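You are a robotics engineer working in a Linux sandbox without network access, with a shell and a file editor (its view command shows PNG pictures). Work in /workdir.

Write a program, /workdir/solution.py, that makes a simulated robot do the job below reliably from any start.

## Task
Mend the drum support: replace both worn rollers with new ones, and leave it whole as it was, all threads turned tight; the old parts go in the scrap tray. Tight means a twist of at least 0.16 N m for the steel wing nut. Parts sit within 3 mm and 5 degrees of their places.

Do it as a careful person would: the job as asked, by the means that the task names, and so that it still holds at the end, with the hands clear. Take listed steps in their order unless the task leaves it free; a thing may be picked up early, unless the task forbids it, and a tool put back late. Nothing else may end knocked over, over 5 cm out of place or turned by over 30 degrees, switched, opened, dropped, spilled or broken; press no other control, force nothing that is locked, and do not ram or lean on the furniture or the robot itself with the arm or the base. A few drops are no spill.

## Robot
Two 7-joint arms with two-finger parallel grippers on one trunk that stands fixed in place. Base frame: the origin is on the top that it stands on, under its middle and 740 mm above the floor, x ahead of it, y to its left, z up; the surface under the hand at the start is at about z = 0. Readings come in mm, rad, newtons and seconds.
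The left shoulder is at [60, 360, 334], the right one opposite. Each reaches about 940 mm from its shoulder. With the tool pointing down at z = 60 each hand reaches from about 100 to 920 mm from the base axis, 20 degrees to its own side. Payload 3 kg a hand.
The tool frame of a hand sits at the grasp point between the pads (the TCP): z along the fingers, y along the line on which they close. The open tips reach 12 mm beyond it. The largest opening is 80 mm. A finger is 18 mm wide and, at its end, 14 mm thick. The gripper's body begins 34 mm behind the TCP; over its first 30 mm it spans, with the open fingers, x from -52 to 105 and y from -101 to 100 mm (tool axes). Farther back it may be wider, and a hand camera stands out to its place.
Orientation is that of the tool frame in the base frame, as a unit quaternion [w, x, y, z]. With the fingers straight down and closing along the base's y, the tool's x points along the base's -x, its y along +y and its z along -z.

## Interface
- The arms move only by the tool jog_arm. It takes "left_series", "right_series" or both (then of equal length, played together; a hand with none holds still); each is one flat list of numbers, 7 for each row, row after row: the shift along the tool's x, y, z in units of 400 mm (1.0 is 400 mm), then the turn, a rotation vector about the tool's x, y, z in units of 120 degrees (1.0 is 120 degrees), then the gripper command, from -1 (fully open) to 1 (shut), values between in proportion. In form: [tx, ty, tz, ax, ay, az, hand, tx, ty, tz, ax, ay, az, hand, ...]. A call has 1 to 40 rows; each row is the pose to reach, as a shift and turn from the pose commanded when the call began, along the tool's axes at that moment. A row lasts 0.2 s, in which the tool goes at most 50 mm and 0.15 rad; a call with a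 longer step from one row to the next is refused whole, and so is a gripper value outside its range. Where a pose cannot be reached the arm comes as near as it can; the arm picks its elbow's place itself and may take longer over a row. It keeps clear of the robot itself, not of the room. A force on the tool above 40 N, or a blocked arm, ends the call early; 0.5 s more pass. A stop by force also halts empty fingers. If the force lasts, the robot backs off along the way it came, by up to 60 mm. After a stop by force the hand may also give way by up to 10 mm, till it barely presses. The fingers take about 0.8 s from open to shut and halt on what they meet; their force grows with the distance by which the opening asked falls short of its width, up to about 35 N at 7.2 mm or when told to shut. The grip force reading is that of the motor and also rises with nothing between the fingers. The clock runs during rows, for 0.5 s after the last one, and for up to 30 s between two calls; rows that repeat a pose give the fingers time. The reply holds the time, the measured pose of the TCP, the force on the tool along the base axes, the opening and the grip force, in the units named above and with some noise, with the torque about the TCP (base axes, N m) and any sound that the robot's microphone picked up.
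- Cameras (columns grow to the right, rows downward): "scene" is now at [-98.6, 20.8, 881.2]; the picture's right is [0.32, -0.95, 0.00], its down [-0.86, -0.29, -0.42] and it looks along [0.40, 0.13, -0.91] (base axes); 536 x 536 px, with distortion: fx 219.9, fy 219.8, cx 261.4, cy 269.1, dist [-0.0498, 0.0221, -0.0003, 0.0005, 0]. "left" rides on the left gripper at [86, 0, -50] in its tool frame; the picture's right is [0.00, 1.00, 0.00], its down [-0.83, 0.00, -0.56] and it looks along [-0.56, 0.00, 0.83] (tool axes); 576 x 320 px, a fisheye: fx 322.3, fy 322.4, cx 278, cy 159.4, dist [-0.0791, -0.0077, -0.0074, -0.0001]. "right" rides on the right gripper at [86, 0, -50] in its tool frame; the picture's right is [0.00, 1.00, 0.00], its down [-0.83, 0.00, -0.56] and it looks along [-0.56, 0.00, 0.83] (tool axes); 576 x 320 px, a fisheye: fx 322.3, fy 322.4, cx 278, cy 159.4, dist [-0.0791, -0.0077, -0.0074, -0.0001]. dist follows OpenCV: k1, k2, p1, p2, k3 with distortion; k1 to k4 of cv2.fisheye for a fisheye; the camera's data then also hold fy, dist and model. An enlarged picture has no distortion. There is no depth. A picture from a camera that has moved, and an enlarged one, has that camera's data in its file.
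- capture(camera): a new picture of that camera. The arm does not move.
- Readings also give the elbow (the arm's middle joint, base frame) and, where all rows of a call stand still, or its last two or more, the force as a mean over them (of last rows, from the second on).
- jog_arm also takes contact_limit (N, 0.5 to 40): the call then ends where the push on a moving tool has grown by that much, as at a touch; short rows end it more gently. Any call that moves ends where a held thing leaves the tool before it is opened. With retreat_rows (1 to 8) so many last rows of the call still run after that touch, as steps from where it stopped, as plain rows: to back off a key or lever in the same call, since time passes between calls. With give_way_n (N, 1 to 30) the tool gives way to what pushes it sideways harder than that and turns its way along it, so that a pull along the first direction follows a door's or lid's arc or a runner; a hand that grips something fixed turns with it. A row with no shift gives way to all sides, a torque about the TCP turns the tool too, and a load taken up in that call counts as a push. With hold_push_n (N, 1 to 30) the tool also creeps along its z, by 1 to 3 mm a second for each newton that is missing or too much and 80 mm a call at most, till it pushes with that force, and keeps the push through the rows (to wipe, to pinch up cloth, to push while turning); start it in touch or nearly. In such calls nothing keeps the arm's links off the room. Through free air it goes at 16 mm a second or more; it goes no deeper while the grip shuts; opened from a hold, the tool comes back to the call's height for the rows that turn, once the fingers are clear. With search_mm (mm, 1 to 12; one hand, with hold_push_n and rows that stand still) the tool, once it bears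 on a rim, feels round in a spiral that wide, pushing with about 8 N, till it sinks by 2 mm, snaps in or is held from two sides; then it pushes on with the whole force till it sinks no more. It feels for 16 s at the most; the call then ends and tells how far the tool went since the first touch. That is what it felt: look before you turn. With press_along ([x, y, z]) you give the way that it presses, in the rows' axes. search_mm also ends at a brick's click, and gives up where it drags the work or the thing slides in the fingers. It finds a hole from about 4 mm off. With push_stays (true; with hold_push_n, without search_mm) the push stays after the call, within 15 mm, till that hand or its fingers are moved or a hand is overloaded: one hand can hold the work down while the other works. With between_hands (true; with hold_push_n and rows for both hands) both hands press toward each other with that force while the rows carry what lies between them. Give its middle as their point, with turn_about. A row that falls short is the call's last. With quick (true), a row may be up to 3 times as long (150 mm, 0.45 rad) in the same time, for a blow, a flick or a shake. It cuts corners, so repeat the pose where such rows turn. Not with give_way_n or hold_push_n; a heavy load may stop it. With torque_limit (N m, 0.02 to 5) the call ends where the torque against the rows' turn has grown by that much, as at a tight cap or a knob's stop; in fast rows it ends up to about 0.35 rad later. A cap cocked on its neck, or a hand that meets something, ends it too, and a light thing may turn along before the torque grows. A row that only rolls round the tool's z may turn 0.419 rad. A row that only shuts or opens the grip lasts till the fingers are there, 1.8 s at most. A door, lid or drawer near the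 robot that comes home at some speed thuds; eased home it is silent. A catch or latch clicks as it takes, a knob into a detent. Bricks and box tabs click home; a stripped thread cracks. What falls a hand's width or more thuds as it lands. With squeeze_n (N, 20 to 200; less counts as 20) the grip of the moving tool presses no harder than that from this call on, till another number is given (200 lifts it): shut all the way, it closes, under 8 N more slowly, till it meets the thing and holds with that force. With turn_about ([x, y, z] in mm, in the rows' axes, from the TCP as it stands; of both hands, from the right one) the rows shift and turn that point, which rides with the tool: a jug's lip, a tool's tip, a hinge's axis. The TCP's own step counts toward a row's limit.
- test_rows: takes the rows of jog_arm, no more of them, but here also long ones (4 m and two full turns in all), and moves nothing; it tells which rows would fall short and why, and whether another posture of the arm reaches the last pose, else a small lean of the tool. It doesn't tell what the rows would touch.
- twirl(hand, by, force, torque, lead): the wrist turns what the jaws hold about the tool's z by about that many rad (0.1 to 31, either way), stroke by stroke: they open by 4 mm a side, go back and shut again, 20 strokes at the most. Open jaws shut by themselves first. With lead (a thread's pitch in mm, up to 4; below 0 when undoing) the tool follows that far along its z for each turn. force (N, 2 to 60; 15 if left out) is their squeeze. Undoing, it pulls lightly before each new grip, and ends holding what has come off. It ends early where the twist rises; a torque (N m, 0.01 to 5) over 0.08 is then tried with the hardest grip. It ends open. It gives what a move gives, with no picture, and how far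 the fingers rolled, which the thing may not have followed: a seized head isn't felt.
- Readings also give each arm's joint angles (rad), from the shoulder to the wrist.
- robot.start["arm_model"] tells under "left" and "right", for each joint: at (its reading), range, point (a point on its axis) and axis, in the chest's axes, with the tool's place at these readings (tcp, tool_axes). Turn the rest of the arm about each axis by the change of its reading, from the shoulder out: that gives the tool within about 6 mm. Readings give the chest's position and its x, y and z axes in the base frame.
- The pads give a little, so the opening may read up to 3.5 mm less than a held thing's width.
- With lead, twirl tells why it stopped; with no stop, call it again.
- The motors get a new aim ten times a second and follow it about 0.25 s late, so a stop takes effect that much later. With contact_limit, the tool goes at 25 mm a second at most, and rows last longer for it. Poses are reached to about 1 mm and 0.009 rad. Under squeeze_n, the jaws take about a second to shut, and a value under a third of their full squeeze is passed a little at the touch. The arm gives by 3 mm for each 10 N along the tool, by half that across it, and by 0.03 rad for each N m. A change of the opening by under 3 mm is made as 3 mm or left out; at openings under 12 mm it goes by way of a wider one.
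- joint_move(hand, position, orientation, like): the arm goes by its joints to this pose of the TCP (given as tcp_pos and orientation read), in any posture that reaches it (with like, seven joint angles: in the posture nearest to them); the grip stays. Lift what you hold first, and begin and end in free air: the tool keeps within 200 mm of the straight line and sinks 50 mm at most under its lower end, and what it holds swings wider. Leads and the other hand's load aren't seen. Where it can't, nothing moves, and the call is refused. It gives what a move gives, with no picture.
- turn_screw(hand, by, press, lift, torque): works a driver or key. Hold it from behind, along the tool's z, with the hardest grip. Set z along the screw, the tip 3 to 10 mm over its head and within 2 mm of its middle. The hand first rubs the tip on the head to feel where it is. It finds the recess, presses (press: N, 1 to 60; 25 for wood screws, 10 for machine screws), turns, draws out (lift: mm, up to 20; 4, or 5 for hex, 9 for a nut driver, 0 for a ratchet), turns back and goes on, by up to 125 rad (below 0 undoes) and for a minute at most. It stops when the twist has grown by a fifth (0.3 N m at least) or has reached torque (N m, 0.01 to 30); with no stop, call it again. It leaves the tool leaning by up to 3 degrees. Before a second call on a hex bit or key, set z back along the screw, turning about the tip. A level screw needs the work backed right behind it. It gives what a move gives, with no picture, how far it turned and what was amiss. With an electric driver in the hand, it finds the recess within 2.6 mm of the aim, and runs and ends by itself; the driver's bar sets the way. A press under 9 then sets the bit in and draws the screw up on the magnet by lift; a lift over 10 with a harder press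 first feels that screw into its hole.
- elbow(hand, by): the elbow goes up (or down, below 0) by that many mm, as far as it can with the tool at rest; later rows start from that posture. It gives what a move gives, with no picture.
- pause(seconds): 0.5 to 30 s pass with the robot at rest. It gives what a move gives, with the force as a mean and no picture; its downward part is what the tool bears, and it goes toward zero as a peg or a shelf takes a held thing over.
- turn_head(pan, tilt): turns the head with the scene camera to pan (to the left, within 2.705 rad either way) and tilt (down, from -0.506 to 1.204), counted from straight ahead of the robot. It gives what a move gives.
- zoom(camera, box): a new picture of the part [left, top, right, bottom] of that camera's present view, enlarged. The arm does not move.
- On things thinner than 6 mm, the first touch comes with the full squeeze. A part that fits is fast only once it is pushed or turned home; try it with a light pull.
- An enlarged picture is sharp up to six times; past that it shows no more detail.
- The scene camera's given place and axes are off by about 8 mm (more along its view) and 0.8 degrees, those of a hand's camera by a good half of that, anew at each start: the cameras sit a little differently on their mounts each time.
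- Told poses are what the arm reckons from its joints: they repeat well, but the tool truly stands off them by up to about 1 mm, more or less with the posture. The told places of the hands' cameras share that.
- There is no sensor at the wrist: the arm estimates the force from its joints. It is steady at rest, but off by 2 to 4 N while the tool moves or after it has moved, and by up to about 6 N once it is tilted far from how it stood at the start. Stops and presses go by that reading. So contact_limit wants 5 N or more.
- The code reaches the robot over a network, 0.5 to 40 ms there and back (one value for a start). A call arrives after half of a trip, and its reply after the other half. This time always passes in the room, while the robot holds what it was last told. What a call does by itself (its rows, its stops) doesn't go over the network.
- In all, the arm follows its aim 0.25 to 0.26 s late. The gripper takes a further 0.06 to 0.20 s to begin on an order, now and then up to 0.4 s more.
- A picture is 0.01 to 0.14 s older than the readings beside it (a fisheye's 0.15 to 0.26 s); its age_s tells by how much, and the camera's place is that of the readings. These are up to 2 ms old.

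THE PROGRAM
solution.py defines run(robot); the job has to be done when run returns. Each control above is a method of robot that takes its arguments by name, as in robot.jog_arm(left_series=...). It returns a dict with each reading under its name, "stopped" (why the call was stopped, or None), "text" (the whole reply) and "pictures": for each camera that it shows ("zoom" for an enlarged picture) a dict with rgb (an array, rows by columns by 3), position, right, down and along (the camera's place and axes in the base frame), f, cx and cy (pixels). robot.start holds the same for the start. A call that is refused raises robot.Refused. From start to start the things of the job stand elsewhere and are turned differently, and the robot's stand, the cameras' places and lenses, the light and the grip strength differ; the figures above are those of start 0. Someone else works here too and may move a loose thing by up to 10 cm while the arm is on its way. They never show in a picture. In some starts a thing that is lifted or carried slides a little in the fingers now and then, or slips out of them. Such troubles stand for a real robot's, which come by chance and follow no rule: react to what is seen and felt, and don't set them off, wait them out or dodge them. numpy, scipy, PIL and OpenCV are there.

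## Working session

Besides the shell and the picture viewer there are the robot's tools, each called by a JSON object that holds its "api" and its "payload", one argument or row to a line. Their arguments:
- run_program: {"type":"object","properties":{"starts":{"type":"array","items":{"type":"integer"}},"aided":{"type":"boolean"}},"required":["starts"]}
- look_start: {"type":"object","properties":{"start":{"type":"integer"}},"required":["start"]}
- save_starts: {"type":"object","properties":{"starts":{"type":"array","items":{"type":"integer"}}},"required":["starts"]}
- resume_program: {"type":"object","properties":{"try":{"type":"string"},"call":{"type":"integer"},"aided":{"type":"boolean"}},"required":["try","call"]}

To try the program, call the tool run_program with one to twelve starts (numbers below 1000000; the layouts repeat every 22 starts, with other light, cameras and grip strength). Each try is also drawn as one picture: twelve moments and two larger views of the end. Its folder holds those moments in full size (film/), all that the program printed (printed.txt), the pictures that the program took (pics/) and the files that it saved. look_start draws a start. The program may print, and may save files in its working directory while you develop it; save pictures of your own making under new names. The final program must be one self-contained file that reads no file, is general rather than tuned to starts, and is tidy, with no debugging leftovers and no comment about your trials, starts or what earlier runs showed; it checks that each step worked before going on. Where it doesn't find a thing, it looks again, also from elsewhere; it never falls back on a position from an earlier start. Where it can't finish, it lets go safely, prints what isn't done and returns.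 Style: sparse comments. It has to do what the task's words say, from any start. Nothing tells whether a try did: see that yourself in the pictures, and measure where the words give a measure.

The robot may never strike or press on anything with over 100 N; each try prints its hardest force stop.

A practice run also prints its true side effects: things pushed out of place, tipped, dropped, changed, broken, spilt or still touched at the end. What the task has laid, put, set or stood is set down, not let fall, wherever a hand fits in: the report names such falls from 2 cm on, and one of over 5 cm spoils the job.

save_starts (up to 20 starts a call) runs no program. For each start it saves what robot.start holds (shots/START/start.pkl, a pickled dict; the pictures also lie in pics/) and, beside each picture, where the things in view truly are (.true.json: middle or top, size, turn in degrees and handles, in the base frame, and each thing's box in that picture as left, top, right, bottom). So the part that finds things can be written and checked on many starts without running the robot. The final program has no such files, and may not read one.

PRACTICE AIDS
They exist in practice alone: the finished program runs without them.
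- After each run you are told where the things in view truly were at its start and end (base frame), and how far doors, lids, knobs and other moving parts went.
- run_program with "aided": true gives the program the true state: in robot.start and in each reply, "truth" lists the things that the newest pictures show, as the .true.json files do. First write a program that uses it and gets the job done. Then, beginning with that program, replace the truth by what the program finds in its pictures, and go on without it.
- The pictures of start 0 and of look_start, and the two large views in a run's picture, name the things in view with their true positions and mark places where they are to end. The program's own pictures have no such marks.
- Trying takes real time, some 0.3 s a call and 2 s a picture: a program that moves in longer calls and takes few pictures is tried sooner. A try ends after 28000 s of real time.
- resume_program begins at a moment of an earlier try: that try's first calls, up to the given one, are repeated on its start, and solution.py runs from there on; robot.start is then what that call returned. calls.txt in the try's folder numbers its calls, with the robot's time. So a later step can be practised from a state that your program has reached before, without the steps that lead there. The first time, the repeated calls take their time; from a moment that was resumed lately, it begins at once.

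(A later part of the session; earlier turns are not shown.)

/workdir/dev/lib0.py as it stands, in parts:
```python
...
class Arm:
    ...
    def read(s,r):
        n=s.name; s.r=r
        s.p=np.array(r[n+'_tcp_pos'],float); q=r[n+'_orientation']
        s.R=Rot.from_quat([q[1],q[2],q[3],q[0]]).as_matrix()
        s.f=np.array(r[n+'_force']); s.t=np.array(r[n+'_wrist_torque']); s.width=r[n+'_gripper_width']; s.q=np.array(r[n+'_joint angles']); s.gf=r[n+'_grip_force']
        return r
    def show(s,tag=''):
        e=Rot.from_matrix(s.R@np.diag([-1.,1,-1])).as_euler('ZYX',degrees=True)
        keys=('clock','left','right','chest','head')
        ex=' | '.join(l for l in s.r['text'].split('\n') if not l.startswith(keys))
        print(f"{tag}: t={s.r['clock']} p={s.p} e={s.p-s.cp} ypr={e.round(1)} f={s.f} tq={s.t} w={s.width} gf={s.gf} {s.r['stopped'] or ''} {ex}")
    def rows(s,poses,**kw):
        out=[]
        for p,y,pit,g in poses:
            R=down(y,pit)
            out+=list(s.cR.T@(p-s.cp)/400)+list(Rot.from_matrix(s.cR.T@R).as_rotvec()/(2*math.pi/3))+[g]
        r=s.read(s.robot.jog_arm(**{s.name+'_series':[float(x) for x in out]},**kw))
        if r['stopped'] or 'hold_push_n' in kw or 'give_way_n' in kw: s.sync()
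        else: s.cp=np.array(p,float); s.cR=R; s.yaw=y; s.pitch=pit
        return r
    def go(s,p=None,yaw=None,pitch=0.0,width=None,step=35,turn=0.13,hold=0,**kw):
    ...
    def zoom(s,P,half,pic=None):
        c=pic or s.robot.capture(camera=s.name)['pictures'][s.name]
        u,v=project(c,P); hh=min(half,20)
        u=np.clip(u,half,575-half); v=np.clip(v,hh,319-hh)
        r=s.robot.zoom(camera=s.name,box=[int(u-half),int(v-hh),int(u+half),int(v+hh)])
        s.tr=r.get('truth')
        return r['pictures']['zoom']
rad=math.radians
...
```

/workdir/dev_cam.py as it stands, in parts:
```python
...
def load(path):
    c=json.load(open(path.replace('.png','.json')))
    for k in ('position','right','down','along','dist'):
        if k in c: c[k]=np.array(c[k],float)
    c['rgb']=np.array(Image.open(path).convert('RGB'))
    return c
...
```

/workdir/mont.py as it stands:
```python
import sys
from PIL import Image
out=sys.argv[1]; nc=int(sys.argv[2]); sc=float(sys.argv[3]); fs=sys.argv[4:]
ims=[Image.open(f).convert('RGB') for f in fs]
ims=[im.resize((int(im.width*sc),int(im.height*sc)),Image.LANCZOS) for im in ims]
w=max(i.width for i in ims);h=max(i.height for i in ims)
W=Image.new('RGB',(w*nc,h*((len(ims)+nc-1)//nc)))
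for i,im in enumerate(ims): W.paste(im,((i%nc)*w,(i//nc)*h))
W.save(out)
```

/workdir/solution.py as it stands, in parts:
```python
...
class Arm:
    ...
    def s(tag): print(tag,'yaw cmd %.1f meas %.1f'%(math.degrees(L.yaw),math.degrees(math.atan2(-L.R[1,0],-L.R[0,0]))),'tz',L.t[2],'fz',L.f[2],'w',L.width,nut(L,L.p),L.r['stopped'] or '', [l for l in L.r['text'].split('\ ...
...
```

```bash
cd /workdir; d=$(ls -d runs/* | tail -1); head -16 $d/printed.txt | cut -c1-250; python3 mont.py /tmp/m.png 1 0.8 $d/pics/*zoom*.png
```

```text
shut yaw cmd -112.5 meas -112.6 tz 0.06 fz 1.4 w 19.7 [([279.0, 117.0, 92.0], -135.0, 0)]  []
undo yaw cmd -109.5 meas -110.0 tz -0.33 fz 1.6 w 19.7 [([279.0, 117.0, 92.0], -134.0, 0)]  []
undo yaw cmd -106.5 meas -107.2 tz -0.3 fz 0.3 w 19.7 [([279.0, 117.0, 92.0], -131.0, 0)]  []
undo yaw cmd -102.5 meas -102.9 tz -0.24 fz 0.7 w 19.7 [([279.0, 117.0, 92.0], -127.0, 0)]  []
undo yaw cmd -97.5 meas -97.9 tz -0.21 fz -0.7 w 19.7 [([279.0, 117.0, 92.0], -122.0, 0)]  []
undo yaw cmd -92.5 meas -92.8 tz -0.01 fz 0.2 w 19.7 [([279.0, 117.0, 93.0], -117.0, 0)]  []
undo yaw cmd -82.5 meas -82.3 tz 0.01 fz 0.7 w 19.7 [([279.0, 117.0, 93.0], -106.0, 0)]  []
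undo yaw cmd -67.5 meas -67.4 tz 0.04 fz 1.9 w 19.7 [([279.0, 117.0, 93.0], -91.0, 0)]  []
tighten yaw cmd -82.5 meas -82.3 tz -0.15 fz 0.9 w 19.7 [([279.0, 117.0, 93.0], -106.0, 0)]  []
tighten yaw cmd -92.5 meas -92.5 tz 0.07 fz 0.6 w 19.7 [([279.0, 117.0, 93.0], -116.0, 0)]  []
tighten yaw cmd -102.5 meas -102.1 tz 0.18 fz 0.0 w 19.7 [([279.0, 117.0, 92.0], -124.0, 0)]  []
tighten yaw cmd -107.5 meas -106.8 tz 0.17 fz 0.8 w 19.7 [([279.0, 117.0, 92.0], -128.0, 0)]  []
tighten yaw cmd -112.5 meas -112.0 tz 0.25 fz 1.5 w 19.7 [([279.0, 117.0, 92.0], -133.0, 0)]  []
tighten yaw cmd -115.5 meas -114.7 tz 0.33 fz 0.7 w 19.8 [([279.0, 117.0, 92.0], -135.0, 0)]  []
tighten yaw cmd -118.5 meas -117.6 tz 0.31 fz 0.7 w 20.0 [([279.0, 117.0, 92.0], -135.0, 0)]  []
tighten yaw cmd -121.5 meas -120.7 tz 0.3 fz 0.9 w 20.3 [([279.0, 117.0, 92.0], -135.0, 0)]  []
```

View /tmp/m.png

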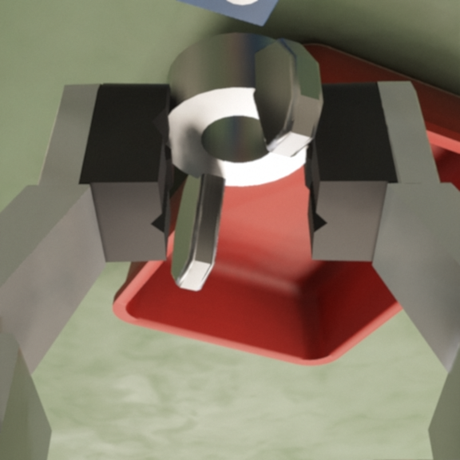

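```bash
cd /workdir; cat >> dev/lib0.py <<'E'
Z=np.array([0,0,1.])
def near(arm,name,P,d=60):
    t=arm.robot.capture(camera=arm.name).get('truth') or []
    return [(x['centre'],x['yaw'],x['tilt']) for x in t if x['name']==name and np.linalg.norm(np.array(x['centre'][:2])-P[:2])<d]
A=np.array([279.4,116.4,0]); B=np.array([406.6,243.6,0]); U=(B-A)/180; N=np.array([U[1],-U[0],0]); M=(A+B)/2
def setdown(L,P,z,yaw,w):
    L.go(P+L.cp[2]*Z,yaw); L.go(P+(z+8)*Z); L.go(P+(z-3)*Z,step=2,contact_limit=5); L.show('set'); L.go(width=w); L.go(P+150*Z)
E
cat > dev/e5.py <<'E'
def run(robot):
    L=Arm(robot,'left'); R=Arm(robot,'right')
    R.go([400,-230,380])
    y0=-135+22.5; z=95.5
    for P,Q in ((A,M-N*110-U*40),(B,M-N*110+U*40)):
        L.go(P+150*Z,rad(y0),width=56); L.go(P+z*Z,step=15); L.go(width=0)
        for k in range(30):
            r=L.go(yaw=rad(y0+180),turn=.4)
            if k>=9:
                n0=near(L,'steel wing nut',L.p)
                z0=L.p[2]; p=L.cp.copy(); L.go(p+3*Z,hold=2); print(k,n0,'pull',round(z0,1),round(L.p[2]-z0,1),L.f[2],near(L,'steel wing nut',L.p))
                if L.f[2]>-3.5: break
                L.go(p)
            L.go(width=56); L.go(L.cp+.75*Z); L.go(yaw=rad(y0),turn=.4); L.go(width=0)
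        L.go(L.cp+25*Z); print(near(L,'steel wing nut',L.p),L.p)
        setdown(L,Q,14.5,rad(-45),40); print(near(L,'steel wing nut',L.p))
    L.go(A+135*Z,rad(-45)); L.zoom(A+85*Z,60)
    L.go(M+135*Z,rad(-45)); L.zoom(M+85*Z,200)
    L.go(M+135*Z,rad(-135),width=30); L.go(M+95*Z,step=15); L.go(width=0); L.show('bar')
    L.go(M+135*Z,step=8); L.show('bar up'); print(near(L,'tie bar',L.p)); L.zoom(L.p,250)
    setdown(L,M+N*120,19,rad(-135),30); print(near(L,'tie bar',L.p))
    L.go(A+135*Z,rad(-45),width=45); L.zoom(A+70*Z,100)
    for P,Q in ((A,M-N*110-U*110),(B,M-N*110+U*110)):
        L.go(P+135*Z,rad(-45),width=45); L.go(P+73*Z,step=15); L.show('at sleeve'); L.go(width=0); L.show('sleeve')
        L.go(P+135*Z,step=8); print(near(L,'spacer sleeve',L.p)); L.zoom(L.p,90)
        setdown(L,Q,15,rad(-45),45); print(near(L,'spacer sleeve',L.p))
    L.go(A+135*Z,rad(-45),width=80); L.zoom(A+60*Z,120)
    L.go(A+80*Z); L.go(A+55*Z,step=1.5,contact_limit=6); L.show('palm'); L.zoom(A+60*Z,200)
    L.go(A+135*Z)
E
cat dev/lib0.py dev/e5.py > solution.py
```

```text
(no output)
```

{"api": "run_program", "payload": {
  "starts": [0],
  "aided": true
}}

```text
start 0: the program ran to its end; ended at 262 s after 234 calls; force stops 16, the hardest at 56 N; side effects: drum tie is still touched; picture: runs/008_start0/film.png
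truly, at the start (base frame, mm): new roller middle [149.0, 72.0, 15.0], turned -81.0 degrees; spacer sleeve middle [407.0, 244.0, 67.0], turned -135.0 degrees; new roller middle [124.0, -123.0, 15.0], turned -153.0 degrees; spacer sleeve middle [279.0, 117.0, 67.0], turned -135.0 degrees; tie bar middle [343.0, 180.0, 86.0], turned -135.0 degrees; idler pulley middle [375.0, 148.0, 37.0], turned -135.0 degrees; steel wing nut middle [407.0, 244.0, 92.0], turned -135.0 degrees; steel wing nut middle [279.0, 117.0, 92.0], turned -135.0 degrees; pulley clip middle [375.0, 148.0, 52.0], turned -135.0 degrees; worn roller middle [407.0, 244.0, 43.0], turned -135.0 degrees; worn roller middle [279.0, 117.0, 43.0], turned -135.0 degrees; drum scrap top [457.0, 442.0, 4.0], turned -140.0 degrees; drum support leaflet middle [583.0, 77.0, 133.0], turned -117.0 degrees; scrap tray middle [457.0, 442.0, 18.0], turned -140.0 degrees
truly, at the end (base frame, mm): new roller middle [149.0, 72.0, 15.0], turned -81.0 degrees; spacer sleeve middle [407.0, 244.0, 67.0], turned -135.0 degrees; new roller middle [124.0, -123.0, 15.0], turned -153.0 degrees; spacer sleeve middle [279.0, 117.0, 67.0], turned -135.0 degrees; tie bar middle [343.0, 182.0, 86.0], turned -135.0 degrees; idler pulley middle [375.0, 148.0, 37.0], turned -135.0 degrees; steel wing nut middle [407.0, 244.0, 92.0], turned -135.0 degrees; steel wing nut middle [249.0, 190.0, 11.0], turned 160.0 degrees; pulley clip middle [375.0, 148.0, 52.0], turned -135.0 degrees; worn roller middle [407.0, 244.0, 43.0], turned -135.0 degrees; worn roller middle [279.0, 117.0, 43.0], turned -135.0 degrees; drum scrap top [457.0, 442.0, 4.0], turned -140.0 degrees; drum support leaflet middle [583.0, 77.0, 133.0], turned -117.0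 degrees; scrap tray middle [457.0, 442.0, 18.0], turned -140.0 degrees
9  92.9] e=[0. 0. 0.] ypr=[-45.    0.1   0.2] f=[0.6 0.3 0.9] tq=[ 0.02  0.04 -0.06] w=44.6 gf=0.0 stopped in row 5 (left hand): the force on the tool passed its limit at 40 N (the readings are from after the stop); the commanded pose is now the measured one stops so far: 9, the hardest at 56 N | stopped in row 5 (left hand): the force on the tool passed its limit at 40 N (the readings are from after the stop); the commanded pose is now the measured one
sleeve: t=237.3 p=[279.3 117.4  93. ] e=[0.4 0.5 0.1] ypr=[-45.    0.    0.1] f=[2.3 1.4 2.7] tq=[0.14 0.18 0.  ] w=9.4 gf=35.4  stops so far: 9, the hardest at 56 N
[([279.0, 117.0, 67.0], -135.0, 0)]
set: t=241.1 p=[279.1 117.4  93. ] e=[0. 0. 0.] ypr=[-45.4  -1.1  -0. ] f=[-0.3 -1.1  1. ] tq=[ 0.25 -0.24 -0.18] w=9.4 gf=34.4 stopped in row 2 (left hand): the force on the tool changed by as much as was asked; the commanded pose now lies on the row's line, as far along as the tool got stops so far: 12, the hardest at 56 N | stopped in row 2 (left hand): the force on the tool changed by as much as was asked; the commanded pose now lies on the row's line, as far along as the tool got
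[]
at sleeve: t=246.6 p=[308.3 181.7  60.4] e=[-98.3 -61.9 -12.6] ypr=[-45.4   0.    0. ] f=[-0.7 -0.5  2.1] tq=[ 0.15 -0.03 -0.09] w=44.5 gf=0.1  stops so far: 12, the hardest at 56 N
sleeve: t=247.7 p=[308.3 181.7  60.3] e=[-98.3 -61.9 -12.7] ypr=[-44.9   0.    0. ] f=[ 0.  -0.5  2.3] tq=[ 0.12  0.09 -0.07] w=0.0 gf=24.0  stops so far: 12, the hardest at 56 N
[]
set: t=254.6 p=[286.2 232.9  12.3] e=[0. 0. 0.] ypr=[-44.9   0.3   0.1] f=[ 0.3 -2.6 -0.2] tq=[ 0.16  0.02 -0.02] w=0.0 gf=0.0 stopped in row 8 (left hand): the force on the tool changed by as much as was asked; the commanded pose now lies on the row's line, as far along as the tool got stops so far: 13, the hardest at 56 N | stopped in row 8 (left hand): the force on the tool changed by as much as was asked; the commanded pose now lies on the row's line, as far along as the tool got
[]
palm: t=260.7 p=[266.3 131.3  68. ] e=[0. 0. 0.] ypr=[-40.9   0.7   0.1] f=[-2.2  0.6  1.1] tq=[ 0.1  -0.23  0.09] w=79.5 gf=0.1 stopped in row 3 (left hand): the force on the tool changed by as much as was asked; the commanded pose now lies on the row's line, as far along as the tool got stops so far: 15, the hardest at 56 N | stopped in row 3 (left hand): the force on the tool changed by as much as was asked; the commanded pose now lies on the row's line, as far along as the tool got
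```

```bash
cd /workdir; d=$(ls -d runs/* | tail -1); head -18 $d/printed.txt | cut -c1-250; python3 mont.py /tmp/m.png 4 0.85 $d/pics/*zoom*.png; tail -3 $d/calls.txt
```

```text
9 [([279.0, 117.0, 100.0], -135.0, 0)] pull 102.5 0.0 -10.8 [([279.0, 117.0, 100.0], -135.0, 0)]
10 [([279.0, 117.0, 101.0], 45.0, 0)] pull 103.4 0.0 -11.9 [([279.0, 117.0, 101.0], 45.0, 0)]
11 [([279.0, 117.0, 101.0], -135.0, 0)] pull 104.5 2.0 -2.5 [([279.0, 117.0, 103.0], -135.0, 0)]
[([280.0, 116.0, 129.0], -135.0, 0)] [279.6 116.3 131.9]
set: t=121.2 p=[255.1 188.   44.6] e=[0. 0. 0.] ypr=[-4.2 -1.  -1.2] f=[0.8 1.9 4.7] tq=[-0.39  0.01 -0.08] w=19.7 gf=34.7 stopped in row 3 (left hand): the force on the tool changed by as much as was asked; the commanded pose now lies on the row's l
[([249.0, 190.0, 11.0], 160.0, 0)]
9 [] pull 88.3 2.2 -1.1 []
[] [322.9 236.7 115.9]
set: t=214.9 p=[303.8 271.6  38.6] e=[ 10.27 -14.4   27.1 ] ypr=[-12.3  -0.2   0.3] f=[-1.3 -1.6  1.8] tq=[ 0.1  -0.05  0.07] w=0.0 gf=26.0  stops so far: 5, the hardest at 56 N
[]
bar: t=224.0 p=[303.8 271.3  77.8] e=[-39.2  91.3 -17.2] ypr=[-102.6    0.3    0.1] f=[ 0.3 -1.6  1. ] tq=[0.11 0.02 0.  ] w=0.0 gf=26.7  stops so far: 5, the hardest at 56 N
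bar up: t=225.5 p=[304.  270.3 118. ] e=[-39.   90.3 -17. ] ypr=[-102.6    0.3    0.1] f=[-0.9  0.  -0.6] tq=[ 0.03 -0.09 -0.05] w=0.0 gf=27.7  stops so far: 5, the hardest at 56 N
[]
set: t=229.3 p=[339.2 261.6  67.9] e=[0. 0. 0.] ypr=[-102.3    0.4    0.4] f=[-1.2 -0.8  1.2] tq=[ 0.1  -0.18 -0.1 ] w=0.0 gf=0.1 stopped in row 4 (left hand): the force on the tool changed by as much as was asked; the commanded pose now lies on the 
[]
at sleeve: t=236.1 p=[278.9 116.9  92.9] e=[0. 0. 0.] ypr=[-45.    0.1   0.2] f=[0.6 0.3 0.9] tq=[ 0.02  0.04 -0.06] w=44.6 gf=0.0 stopped in row 5 (left hand): the force on the tool passed its limit at 40 N (the readings are from after the stop); th
sleeve: t=237.3 p=[279.3 117.4  93. ] e=[0.4 0.5 0.1] ypr=[-45.    0.    0.1] f=[2.3 1.4 2.7] tq=[0.14 0.18 0.  ] w=9.4 gf=35.4  stops so far: 9, the hardest at 56 N
[([279.0, 117.0, 67.0], -135.0, 0)]
232 260.7 s capture
233 260.8 s zoom
234 261.7 s jog_arm
```

View /tmp/m.png

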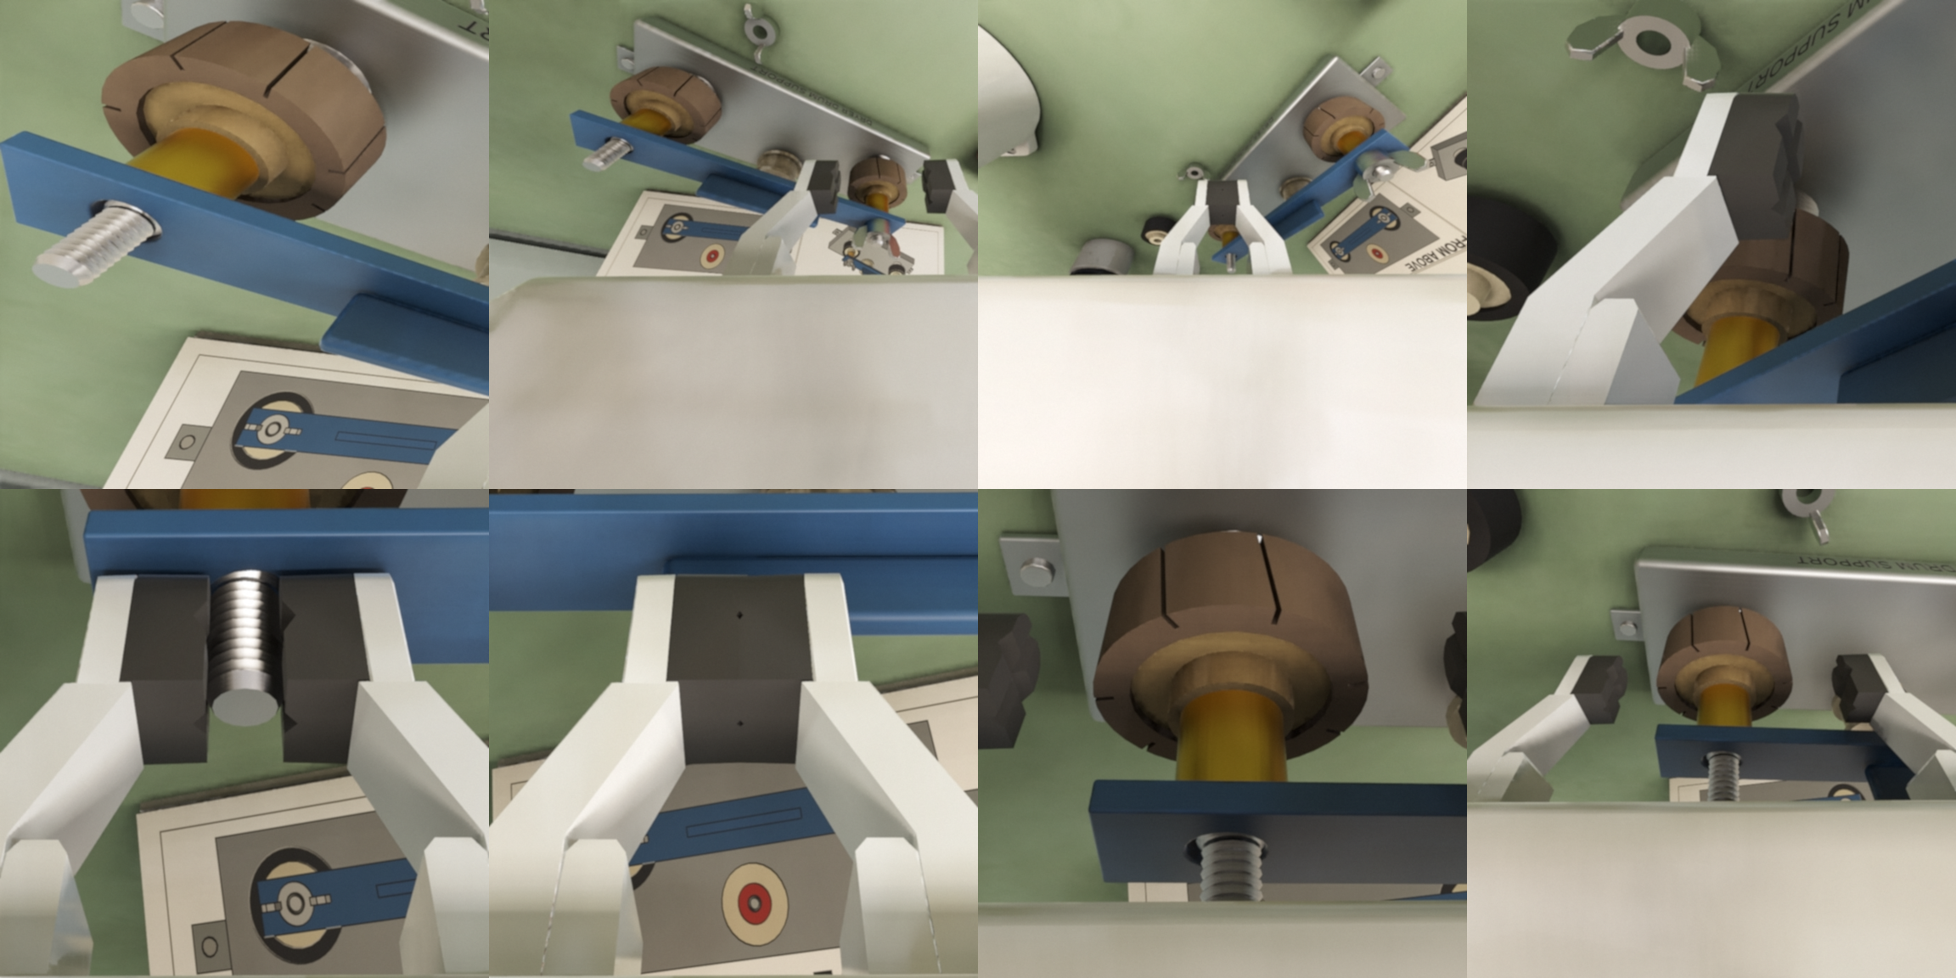

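```bash
cd /workdir; cat > dev/kin.py <<'E'
import numpy as np, pickle
from scipy.spatial.transform import Rotation as Rot
from scipy.optimize import least_squares
st=pickle.load(open('/workdir/shots/0/start.pkl','rb'))
def rotm(a,t):
    K=np.array([[0,-a[2],a[1]],[a[2],0,-a[0]],[-a[1],a[0],0]]); return np.eye(3)+np.sin(t)*K+(1-np.cos(t))*K@K
class Kin:
    def __init__(s,m,chest):
        s.at=np.array(m['at']); s.rng=np.array(m['range']); s.pt=np.array(m['point'])+chest; s.ax=np.array(m['axis']); s.ax/=np.linalg.norm(s.ax,axis=1)[:,None]
        s.tcp=np.array(m['tcp'])+chest; s.R=np.array(m['tool_axes']).T
    def fk(s,q):
        R=np.eye(3); t=np.zeros(3); P=[];Ax=[]
        for i in range(7):
            P.append(R@s.pt[i]+t); Ax.append(R@s.ax[i])
            Q=rotm(s.ax[i],q[i]-s.at[i]); t=t+R@(s.pt[i]-Q@s.pt[i]); R=R@Q
        return R@s.tcp+t,R@s.R,np.array(P),np.array(Ax)
    def ik(s,p,R,q0,margin=0.0):
        def f(q):
            a,b,_,_=s.fk(q); return np.r_[a-p,300*Rot.from_matrix(b@R.T).as_rotvec(),0.3*(q-q0)]
        r=least_squares(f,np.clip(q0,s.rng[:,0]+margin+1e-3,s.rng[:,1]-margin-1e-3),bounds=(s.rng[:,0]+margin,s.rng[:,1]-margin))
        return r.x,np.linalg.norm(r.fun[:6])
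def down(yaw,pitch=0.0):
    return Rot.from_euler('z',yaw).as_matrix()@Rot.from_euler('y',-pitch).as_matrix()@np.diag([-1.,1,-1])
K={h:Kin(st['arm_model'][h],np.array(st['chest position'])) for h in ('left','right')}
if __name__=='__main__':
    np.set_printoptions(precision=2,suppress=True,linewidth=200)
    k=K['left']; print(k.fk(np.array([0.28,-0.22,0.66,2.94,0.35,0.39,-0.18]))[0]); print(k.fk(np.zeros(7)))
    for z in (15,60,100,135,180,250,330):
        for r in (150,200,230,255,280,300,330,700,750,800,850):
            q,e=k.ik(np.array([60+r,360,z]),down(0),np.array([0,-.3,0,2.7,0,.6,0.]) if r<500 else np.array([0,.8,0,1.2,0,1.,0]))
            q2,e2=k.ik(np.array([60+r,360,z]),down(0),np.array([-.6,-.3,1,2.9,.8,.6,0.])) if r<500 else (q,e)
            print(z,r,'%.0f %.0f'%(e,e2),q2 if e2<1 else '',end=' | ')
        print()
E
python3 dev/kin.py
cat > dev/e6.py <<'E'
def test(L,pts):
    out=[]
    for p,y,pit in pts:
        out+=list(L.cR.T@(np.array(p)-L.cp)/400)+list(Rot.from_matrix(L.cR.T@down(y,pit)).as_rotvec()/(2*math.pi/3))+[-1]
    r=L.robot.test_rows(**{L.name+'_series':[float(x) for x in out]})
    return r
def run(robot):
    L=Arm(robot,'left'); R=Arm(robot,'right')
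    r=test(L,[([315,360,150],0,0),([315,360,95],0,0),([315,360,60],0,0)]); print({k:v for k,v in r.items() if k!='pictures'})
    r=test(L,[([400,360,150],0,0)]); print(r['text'])
    r=test(L,[([400,360,150],0,0),([240,230,150],0,0),([240,230,15],0,0)]); print(r['text'])
    r=test(R,[([200,200,200],0,0),([171,253,100],0,0),([171,253,20],0,0)]); print(r['text'])
    r=test(R,[([200,0,200],0,0),([90,-61,100],0,0),([90,-61,20],0,0)]); print(r['text'])
    L.go([400,360,150]); L.show('a'); print(L.q)
    L.go([315,360,150]); L.show('b'); print(L.q, L.r['text'])
    L.go([400,360,150]); L.show('c'); print(L.q)
E
cat dev/lib0.py dev/e6.py > solution.py
```

```text
[280.46 113.83 126.56]
(array([ -28.1 ,  359.99, 1241.17]), array([[ 1.,  0., -0.],
       [-0.,  1., -0.],
       [ 0.,  0.,  1.]]), array([[  60.  ,  360.1 ,  334.  ],
       [  60.  ,  360.1 ,  334.  ],
       [  60.01,  360.1 ,  650.02],
       [ 142.48,  360.12,  650.09],
       [  59.95,  360.09, 1034.13],
       [  59.95,  360.09, 1034.13],
       [ -28.1 ,  360.08, 1141.17]]), array([[ 0.,  0., -1.],
       [ 0.,  1.,  0.],
       [ 0., -0., -1.],
       [ 0.,  1.,  0.],
       [ 0.,  0., -1.],
       [ 0.,  1.,  0.],
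       [ 0.,  0., -1.]]))
15 150 0 0 [-1.88 -0.37  2.49  3.04  2.28  0.29 -1.66] | 15 200 0 0 [-1.26 -0.82  2.08  3.04  1.99  0.78 -1.13] | 15 230 0 0 [-1.27  0.44  0.78  2.91 -1.87  0.32  1.34] | 15 255 0 0 [ 0.27  0.31 -0.43  3.04 -0.62 -0.22  0.46] | 15 280 0 0 [-0.14  0.31  0.31  2.97  0.66 -0.15 -0.5 ] | 15 300 0 0 [-0.03  0.31  0.18  2.92  0.59 -0.1  -0.44] | 15 330 0 0 [ 0.07  0.32  0.04  2.85  0.44 -0.03 -0.33] | 15 700 0 0 [-0.    0.91 -0.    1.52  0.    0.7   0.  ] | 15 750 0 0 [-0.    1.08 -0.    1.21  0.    0.86  0.  ] | 15 800 1 1  | 15 850 43 43  | 
60 150 12 12  | 60 200 10 10  | 60 230 4 4  | 60 255 0 0 [-1.34 -0.44  1.79  2.99  1.46  0.43 -0.97] | 60 280 0 0 [-1.42 -0.5   1.84  2.92  1.42  0.48 -0.96] | 60 300 0 0 [-1.49 -0.54  1.87  2.87  1.4   0.52 -0.94] | 60 330 0 0 [-0.31  0.12  0.25  2.91 -0.24  0.12  0.17] | 60 700 0 0 [-0.    0.82 -0.    1.56  0.    0.76  0.  ] | 60 750 0 0 [-0.    0.99 -0.    1.25  0.    0.9   0.  ] | 60 800 0 0 [-0.    1.29  0.    0.69  0.    1.17  0.  ] | 60 850 38 38  | 
100 150 87 87  | 100 200 46 46  | 100 230 21 21  | 100 255 0 0 [-1.   -1.18  1.6   3.04  1.56  1.18 -0.88] | 100 280 0 0 [-0.83 -0.31  1.11  3.04  0.86  0.37 -0.56] | 100 300 0 0 [-0.75 -0.2   0.93  3.01  0.57  0.3  -0.38] | 100 330 0 0 [-0.88 -0.11  0.97  2.93  0.33  0.29 -0.23] | 100 700 0 0 [-0.    0.75 -0.    1.58  0.    0.82  0.  ] | 100 750 0 0 [-0.    0.91 -0.    1.27  0.    0.96  0.  ] | 100 800 0 0 [-0.    1.2  -0.    0.75  0.    1.19  0.  ] | 100 850 36 36  | 
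135 150 86 86  | 135 200 46 46  | 135 230 22 22  | 135 255 2 2  | 135 280 0 0 [-0.74 -0.56  1.03  3.04  0.9   0.62 -0.59] | 135 300 0 0 [-0.65 -0.4   0.85  3.    0.65  0.51 -0.43] | 135 330 0 0 [-0.75 -0.31  0.9   2.92  0.54  0.48 -0.37] | 135 700 0 0 [-0.    0.69 -0.    1.58  0.    0.87  0.  ] | 135 750 0 0 [-0.    0.86 -0.    1.28  0.    1.01  0.  ] | 135 800 0 0 [-0.    1.15 -0.    0.76  0.    1.24  0.  ] | 135 850 35 35  | 
180 150 75 75  | 180 200 38 38  | 180 230 15 15  | 180 255 0 0 [-0.93 -1.43  1.26  3.04  1.25  1.46 -0.83] | 180 280 0 0 [-0.58 -0.72  0.78  3.04  0.71  0.8  -0.48] | 180 300 0 0 [-0.58 -0.61  0.75  2.99  0.62  0.73 -0.43] | 180 330 0 0 [-0.67 -0.5   0.79  2.9   0.57  0.69 -0.4 ] | 180 700 0 0 [-0.    0.62 -0.    1.57  0.    0.95  0.  ] | 180 750 0 0 [-0.    0.8  -0.    1.26  0.    1.08  0.  ] | 180 800 0 0 [-0.    1.11  0.    0.72  0.    1.32  0.  ] | 180 850 36 36  | 
250 150 43 43  | 250 200 11 11  | 250 230 0 0 [-0.79 -1.44  0.87  3.04  0.87  1.51 -0.71] | 250 255 0 0 [-0.46 -1.03  0.55  3.03  0.52  1.12 -0.4 ] | 250 280 0 0 [-0.51 -0.91  0.58  2.96  0.52  1.06 -0.4 ] | 250 300 0 0 [-0.55 -0.82  0.61  2.91  0.52  1.01 -0.4 ] | 250 330 0 0 [-0.62 -0.7   0.66  2.83  0.5   0.96 -0.39] | 250 700 0 0 [-0.    0.54 -0.    1.51  0.    1.09  0.  ] | 250 750 0 0 [-0.    0.74 -0.    1.19  0.    1.22  0.  ] | 250 800 2 2  | 250 850 43 43  | 
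330 150 0 0 [-0.4  -1.6   0.27  3.02  0.27  1.71 -0.37] | 330 200 0 0 [-0.44 -1.35  0.35  2.96  0.34  1.52 -0.37] | 330 230 0 0 [-0.47 -1.21  0.39  2.91  0.37  1.43 -0.38] | 330 255 0 0 [-0.49 -1.1   0.43  2.86  0.39  1.36 -0.38] | 330 280 0 0 [-0.53 -1.    0.47  2.81  0.4   1.3  -0.38] | 330 300 0 0 [-0.56 -0.92  0.5   2.77  0.41  1.26 -0.37] | 330 330 0 0 [-0.6  -0.81  0.54  2.7   0.41  1.21 -0.36] | 330 700 0 0 [-0.    0.49 -0.    1.39  0.    1.26  0.  ] | 330 750 0 0 [-0.    0.72 -0.    1.02  0.    1.41  0.  ] | 330 800 17 17  | 330 850 56 56  | 
```

{"api": "run_program", "payload": {
  "starts": [0]
}}

```text
start 0: the program ran to its end; ended at 5 s after 8 calls; force stops 0; side effects: none; picture: runs/009_start0/film.png
truly, at the start (base frame, mm): new roller middle [149.0, 72.0, 15.0], turned -81.0 degrees; spacer sleeve middle [407.0, 244.0, 67.0], turned -135.0 degrees; new roller middle [124.0, -123.0, 15.0], turned -153.0 degrees; spacer sleeve middle [279.0, 117.0, 67.0], turned -135.0 degrees; tie bar middle [343.0, 180.0, 86.0], turned -135.0 degrees; idler pulley middle [375.0, 148.0, 37.0], turned -135.0 degrees; steel wing nut middle [407.0, 244.0, 92.0], turned -135.0 degrees; steel wing nut middle [279.0, 117.0, 92.0], turned -135.0 degrees; pulley clip middle [375.0, 148.0, 52.0], turned -135.0 degrees; worn roller middle [407.0, 244.0, 43.0], turned -135.0 degrees; worn roller middle [279.0, 117.0, 43.0], turned -135.0 degrees; drum scrap top [457.0, 442.0, 4.0], turned -140.0 degrees; drum support leaflet middle [583.0, 77.0, 133.0], turned -117.0 degrees; scrap tray middle [457.0, 442.0, 18.0], turned -140.0 degrees
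truly, at the end (base frame, mm): new roller middle [149.0, 72.0, 15.0], turned -81.0 degrees; spacer sleeve middle [407.0, 244.0, 67.0], turned -135.0 degrees; new roller middle [124.0, -123.0, 15.0], turned -153.0 degrees; spacer sleeve middle [279.0, 117.0, 67.0], turned -135.0 degrees; tie bar middle [343.0, 180.0, 86.0], turned -135.0 degrees; idler pulley middle [375.0, 148.0, 37.0], turned -135.0 degrees; steel wing nut middle [407.0, 244.0, 92.0], turned -135.0 degrees; steel wing nut middle [279.0, 117.0, 92.0], turned -135.0 degrees; pulley clip middle [375.0, 148.0, 52.0], turned -135.0 degrees; worn roller middle [407.0, 244.0, 43.0], turned -135.0 degrees; worn roller middle [279.0, 117.0, 43.0], turned -135.0 degrees; drum scrap top [457.0, 442.0, 4.0], turned -140.0 degrees; scrap tray middle [457.0, 442.0, 18.0], turned -140.0 degrees; drum support leaflet middle [583.0, 77.0, 133.0], turned -117.0 degrees
{'stopped': None, 'text': "left hand would fall short: row 1, 2, 3 (row 1: the arm would meet the robot's body; short by 22.0 mm and 0.0 rad; another posture of the arm reaches the last pose)", 'left hand would fall short': "row 1, 2, 3 (row 1: the arm would meet the robot's body; short by 22.0 mm and 0.0 rad; another posture of the arm reaches the last pose)"}
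every row is in reach
left hand would fall short: row 2, 3 (row 2: the arm would meet the robot's body; short by 91.0 mm and 0.0 rad; another posture of the arm reaches the last pose)
right hand would fall short: row 2, 3 (row 2: the arm would meet the other arm; short by 55.0 mm and 0.0 rad; no clear posture reaches the last pose from here; it does with the tool turned by [0.192, 0.192, 0.0] rad about the base axes)
every row is in reach
a: t=2.1 p=[399.5 360.7 150.3] e=[-0.5  0.7  0.3] ypr=[0.  0.1 0.1] f=[0.  0.5 1.3] tq=[-0.15 -0.01 -0.03] w=80.0 gf=0.0  
[-0.19 -0.25  0.21  2.91  0.11  0.48 -0.08]
b: t=4.2 p=[325.9 360.6 150. ] e=[10.9  0.6  0. ] ypr=[-0.  -0.2  0.1] f=[-0.7 -1.6  0.1] tq=[ 0.17 -0.19  0.01] w=80.0 gf=0.1  
[-0.9  -1.08  1.29  3.03  1.24  1.11 -0.79] clock: 4.2
left_tcp_pos: [325.9, 360.6, 150.0]
left_orientation: [0.002, 0.0, 1.0, 0.001]
left_force: [-0.7, -1.6, 0.1]
left_wrist_torque: [0.17, -0.19, 0.01]
left_gripper_width: 80.0
left_grip_force: 0.1
left_joint angles: [-0.904, -1.08, 1.295, 3.033, 1.243, 1.108, -0.789]
left_elbow: [-43.0, 99.9, 503.2]
left hand out of reach, approached as far as the arm can: row 3 (row 3: the arm would meet the robot's body; short by 11.0 mm and 0.0 rad)
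right_tcp_pos: [537.6, 3.7, 309.6]
right_orientation: [0.0, -0.002, 1.0, 0.0]
right_force: [0.2, -0.1, -0.2]
right_wrist_torque: [-0.03, 0.08, 0.0]
right_gripper_width: 80.0
right_grip_force: 0.1
right_joint angles: [0.574, 0.176, 0.082, 1.902, -0.016, 1.063, 0.658]
right_elbow: [171.1, -280.0, 631.0]
left joints allow a turn about the tool's z of: [2.793, 0.0]
chest position: [0.0, -0.0, 334.0]
chest axes: [[1.0, 0.0, 0.0], [0.0, 1.0, 0.0], [0.0, 0.0, 1.0]]
head pan, tilt: [0.328, 1.138]
c: t=5.3 p=[410.7 360.4 149.8] e=[10.7  0.4 -0.2] ypr=[0.  0.1 0. ] f=[-2.1  0.4 -0.3] tq=[-0.15 -0.27 -0.05] w=80.0 gf=0.0  
[-1.25 -0.96  1.45  2.77  1.22  1.05 -0.82]
```

```bash
cd /workdir; d=$(ls -d runs/* | tail -1); head -12 $d/printed.txt | cut -c1-900
```

```text
{'stopped': None, 'text': "left hand would fall short: row 1, 2, 3 (row 1: the arm would meet the robot's body; short by 22.0 mm and 0.0 rad; another posture of the arm reaches the last pose)", 'left hand would fall short': "row 1, 2, 3 (row 1: the arm would meet the robot's body; short by 22.0 mm and 0.0 rad; another posture of the arm reaches the last pose)"}
every row is in reach
left hand would fall short: row 2, 3 (row 2: the arm would meet the robot's body; short by 91.0 mm and 0.0 rad; another posture of the arm reaches the last pose)
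right hand would fall short: row 2, 3 (row 2: the arm would meet the other arm; short by 55.0 mm and 0.0 rad; no clear posture reaches the last pose from here; it does with the tool turned by [0.192, 0.192, 0.0] rad about the base axes)
every row is in reach
a: t=2.1 p=[399.5 360.7 150.3] e=[-0.5  0.7  0.3] ypr=[0.  0.1 0.1] f=[0.  0.5 1.3] tq=[-0.15 -0.01 -0.03] w=80.0 gf=0.0  
[-0.19 -0.25  0.21  2.91  0.11  0.48 -0.08]
b: t=4.2 p=[325.9 360.6 150. ] e=[10.9  0.6  0. ] ypr=[-0.  -0.2  0.1] f=[-0.7 -1.6  0.1] tq=[ 0.17 -0.19  0.01] w=80.0 gf=0.1  
[-0.9  -1.08  1.29  3.03  1.24  1.11 -0.79] clock: 4.2
left_tcp_pos: [325.9, 360.6, 150.0]
left_orientation: [0.002, 0.0, 1.0, 0.001]
left_force: [-0.7, -1.6, 0.1]
```

```bash
cd /workdir; python3 - <<'E'
s=open('dev/lib0.py').read()
s=s.replace("        if r['stopped'] or 'hold_push_n'","        if 'out of reach' in r['text']: s.show('SHORT'); raise SystemError('short')\n        if r['stopped'] or 'hold_push_n'")
s=s.replace("""{s.r['stopped'] or ''} {ex}")""","""{(s.r['stopped'] or '')[:70]} {ex[:0 if s.r['stopped'] else 200]}")""")
open('dev/lib0.py','w').write(s)
s=open('dev/e5.py').read()
s=s.replace("((A,M-N*110-U*40),(B,M-N*110+U*40))","((A,np.array([290,-30,0])),(B,np.array([250,-70,0])))")
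s=s.replace("((A,M-N*110-U*110),(B,M-N*110+U*110))","((A,np.array([330,-80,0])),(B,np.array([290,-120,0])))")
s=s.replace("R.go([400,-230,380])","R.go([400,-270,400])").replace("if k>=9","if k>=10").replace("L.zoom(M+85*Z,200)","L.zoom(M+85*Z,150)").replace("L.zoom(L.p,250)","L.zoom(L.p,170)")
s=s.replace("M+N*120,19","M+N*100-U*30,19")
s=s.replace("    L.go(A+135*Z)\n","""    L.go(A+135*Z)
    L.go(A+135*Z,rad(-135)); L.go(A+80*Z); L.go(A+55*Z,step=1.5,contact_limit=6); L.show('palm'); L.go(A+135*Z)
""")
open('dev/e5.py','w').write(s)
E
cat dev/lib0.py dev/e5.py > solution.py
```

```text
(no output)
```

{"api": "run_program", "payload": {
  "starts": [0],
  "aided": true
}}

```text
start 0: the program ran to its end; ended at 307 s after 255 calls; force stops 0; side effects: none; picture: runs/010_start0/film.png
truly, at the start (base frame, mm): new roller middle [149.0, 72.0, 15.0], turned -81.0 degrees; spacer sleeve middle [407.0, 244.0, 67.0], turned -135.0 degrees; new roller middle [124.0, -123.0, 15.0], turned -153.0 degrees; spacer sleeve middle [279.0, 117.0, 67.0], turned -135.0 degrees; tie bar middle [343.0, 180.0, 86.0], turned -135.0 degrees; idler pulley middle [375.0, 148.0, 37.0], turned -135.0 degrees; steel wing nut middle [407.0, 244.0, 92.0], turned -135.0 degrees; steel wing nut middle [279.0, 117.0, 92.0], turned -135.0 degrees; pulley clip middle [375.0, 148.0, 52.0], turned -135.0 degrees; worn roller middle [407.0, 244.0, 43.0], turned -135.0 degrees; worn roller middle [279.0, 117.0, 43.0], turned -135.0 degrees; drum scrap top [457.0, 442.0, 4.0], turned -140.0 degrees; drum support leaflet middle [583.0, 77.0, 133.0], turned -117.0 degrees; scrap tray middle [457.0, 442.0, 18.0], turned -140.0 degrees
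truly, at the end (base frame, mm): new roller middle [149.0, 72.0, 15.0], turned -81.0 degrees; spacer sleeve middle [290.0, -120.0, 9.0], turned -135.0 degrees; new roller middle [124.0, -123.0, 15.0], turned -153.0 degrees; spacer sleeve middle [330.0, -80.0, 9.0], turned -135.0 degrees; tie bar middle [392.0, 88.0, 10.0], turned -135.0 degrees; idler pulley middle [375.0, 148.0, 37.0], turned -135.0 degrees; steel wing nut middle [250.0, -70.0, 11.0], turned 113.0 degrees; steel wing nut middle [291.0, -30.0, 11.0], turned 113.0 degrees; pulley clip middle [375.0, 148.0, 52.0], turned -135.0 degrees; worn roller middle [407.0, 244.0, 43.0], turned -135.0 degrees; worn roller middle [279.0, 117.0, 43.0], turned -135.0 degrees; drum scrap top [457.0, 442.0, 4.0], turned -140.0 degrees; drum support leaflet middle [583.0, 77.0, 133.0], turned -117.0 degrees; scrap tray middle [457.0, 442.0, 18.0], turned -140.0 degrees
4.0, 101.0], -135.0, 0)] pull 105.2 1.8 -1.4 [([406.0, 244.0, 103.0], -135.0, 0)]
[([405.0, 245.0, 128.0], -135.0, 0)] [405.2 244.1 132.1]
set: t=239.8 p=[249.5 -70.5  14.8] e=[0. 0. 0.] ypr=[-44.8  -0.3  -0. ] f=[-0.4  0.3  0.8] tq=[-0.11 -0.02 -0.08] w=19.7 gf=35.1 stopped in row 6 (left hand): the force on the tool changed by as much 
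[([250.0, -70.0, 11.0], 113.0, 0), ([291.0, -30.0, 11.0], 113.0, 0)]
bar: t=250.5 p=[343.8 180.7  95.2] e=[0.8 0.7 0.2] ypr=[-135.    -0.1   -0.3] f=[ 0.  -0.4  1.5] tq=[ 0.11 -0.11  0.04] w=5.8 gf=35.0  
bar up: t=252.0 p=[343.4 180.2 135.4] e=[0.4 0.2 0.4] ypr=[-135.    -0.1   -0.4] f=[-0.4 -0.8 -3. ] tq=[-0.04 -0.14 -0.09] w=5.8 gf=35.0  
[([343.0, 179.0, 126.0], -135.0, 0)]
set: t=256.3 p=[392.8  89.1  19.5] e=[0. 0. 0.] ypr=[-135.    -0.1   -0.4] f=[-0.3 -0.4 -1.5] tq=[ 0.12 -0.04  0.01] w=5.8 gf=35.0 stopped in row 6 (left hand): the force on the tool changed by as much 
[([392.0, 88.0, 10.0], -135.0, 0)]
at sleeve: t=264.4 p=[279.5 116.   72.4] e=[ 0.1 -0.4 -0.6] ypr=[-45.   -0.1   0.1] f=[-0.3 -0.6  0. ] tq=[ 0.09 -0.18  0.06] w=44.8 gf=0.1  
sleeve: t=265.4 p=[279.4 116.   72.3] e=[ 0.  -0.4 -0.7] ypr=[-45.   -0.1   0.1] f=[-0.7 -0.8  0.7] tq=[ 0.11 -0.16  0.05] w=20.3 gf=35.1  
[([278.0, 117.0, 129.0], -135.0, 1)]
set: t=272.6 p=[330.5 -80.8  14.6] e=[0. 0. 0.] ypr=[-45.   -0.1   0.1] f=[ 0.3 -0.3  0.9] tq=[ 0.02 -0.01 -0.08] w=20.3 gf=34.7 stopped in row 6 (left hand): the force on the tool changed by as much 
[([330.0, -80.0, 9.0], -135.0, 0)]
at sleeve: t=279.1 p=[406.3 244.4  72.4] e=[-0.3  0.8 -0.6] ypr=[-45.1  -0.1  -0.3] f=[ 0.2 -0.1  1.7] tq=[0.14 0.   0.02] w=45.3 gf=0.0  
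sleeve: t=280.8 p=[406.3 244.4  72.4] e=[-0.3  0.8 -0.6] ypr=[-45.1  -0.1  -0.3] f=[0.5 0.  1.8] tq=[ 0.13 -0.01  0.02] w=20.3 gf=35.2  
[([406.0, 244.0, 129.0], -135.0, 0)]
set: t=288.8 p=[ 289.1 -119.6   14.2] e=[0. 0. 0.] ypr=[-45.   -0.1  -0.3] f=[0.3 0.4 1.7] tq=[-0.05 -0.02  0.02] w=20.3 gf=35.2 stopped in row 6 (left hand): the force on the tool changed by as much 
[([290.0, -120.0, 9.0], -135.0, 0), ([330.0, -80.0, 9.0], -135.0, 0)]
palm: t=297.6 p=[279.2 116.6  62.7] e=[0. 0. 0.] ypr=[-45.    0.1   0.3] f=[-1.1 -1.5  1.2] tq=[ 0.1  -0.17 -0.1 ] w=80.0 gf=0.0 stopped in row 15 (left hand): the force on the tool changed by as muc 
palm: t=306.1 p=[279.9 116.5  62.9] e=[0. 0. 0.] ypr=[-134.9   -0.1    0.1] f=[ 0.3 -1.6  0.6] tq=[0.07 0.06 0.03] w=80.0 gf=0.1 stopped in row 14 (left hand): the force on the tool changed by as muc
```

```bash
cd /workdir; d=$(ls -d runs/* | tail -1); head -16 $d/printed.txt | cut -c1-220; python3 mont.py /tmp/m.png 4 0.85 $d/pics/*zoom*.png; tail -3 $d/calls.txt
```

```text
10 [([279.0, 117.0, 101.0], 45.0, 0)] pull 103.3 0.0 -11.0 [([279.0, 117.0, 101.0], 45.0, 0)]
11 [([279.0, 116.0, 101.0], -134.0, 0)] pull 104.7 1.8 -0.7 [([279.0, 117.0, 103.0], -135.0, 0)]
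[([280.0, 116.0, 129.0], -135.0, 0)] [280.  116.4 131.9]
set: t=120.8 p=[290.8 -30.1  14.2] e=[0. 0. 0.] ypr=[-45.2   0.    0.1] f=[0.5 0.1 2.8] tq=[-0.06  0.11 -0.02] w=19.7 gf=35.4 stopped in row 6 (left hand): the force on the tool changed by as much 
[([291.0, -30.0, 11.0], 113.0, 0)]
10 [([407.0, 244.0, 101.0], 45.0, 0)] pull 104.7 0.0 -3.6 [([407.0, 244.0, 101.0], 45.0, 0)]
11 [([407.0, 244.0, 101.0], -135.0, 0)] pull 105.2 1.8 -1.4 [([406.0, 244.0, 103.0], -135.0, 0)]
[([405.0, 245.0, 128.0], -135.0, 0)] [405.2 244.1 132.1]
set: t=239.8 p=[249.5 -70.5  14.8] e=[0. 0. 0.] ypr=[-44.8  -0.3  -0. ] f=[-0.4  0.3  0.8] tq=[-0.11 -0.02 -0.08] w=19.7 gf=35.1 stopped in row 6 (left hand): the force on the tool changed by as much 
[([250.0, -70.0, 11.0], 113.0, 0), ([291.0, -30.0, 11.0], 113.0, 0)]
bar: t=250.5 p=[343.8 180.7  95.2] e=[0.8 0.7 0.2] ypr=[-135.    -0.1   -0.3] f=[ 0.  -0.4  1.5] tq=[ 0.11 -0.11  0.04] w=5.8 gf=35.0  
bar up: t=252.0 p=[343.4 180.2 135.4] e=[0.4 0.2 0.4] ypr=[-135.    -0.1   -0.4] f=[-0.4 -0.8 -3. ] tq=[-0.04 -0.14 -0.09] w=5.8 gf=35.0  
[([343.0, 179.0, 126.0], -135.0, 0)]
set: t=256.3 p=[392.8  89.1  19.5] e=[0. 0. 0.] ypr=[-135.    -0.1   -0.4] f=[-0.3 -0.4 -1.5] tq=[ 0.12 -0.04  0.01] w=5.8 gf=35.0 stopped in row 6 (left hand): the force on the tool changed by as much 
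[([392.0, 88.0, 10.0], -135.0, 0)]
at sleeve: t=264.4 p=[279.5 116.   72.4] e=[ 0.1 -0.4 -0.6] ypr=[-45.   -0.1   0.1] f=[-0.3 -0.6  0. ] tq=[ 0.09 -0.18  0.06] w=44.8 gf=0.1  
253 302.8 s jog_arm
254 306.1 s jog_arm
255 307.2 s jog_arm
```

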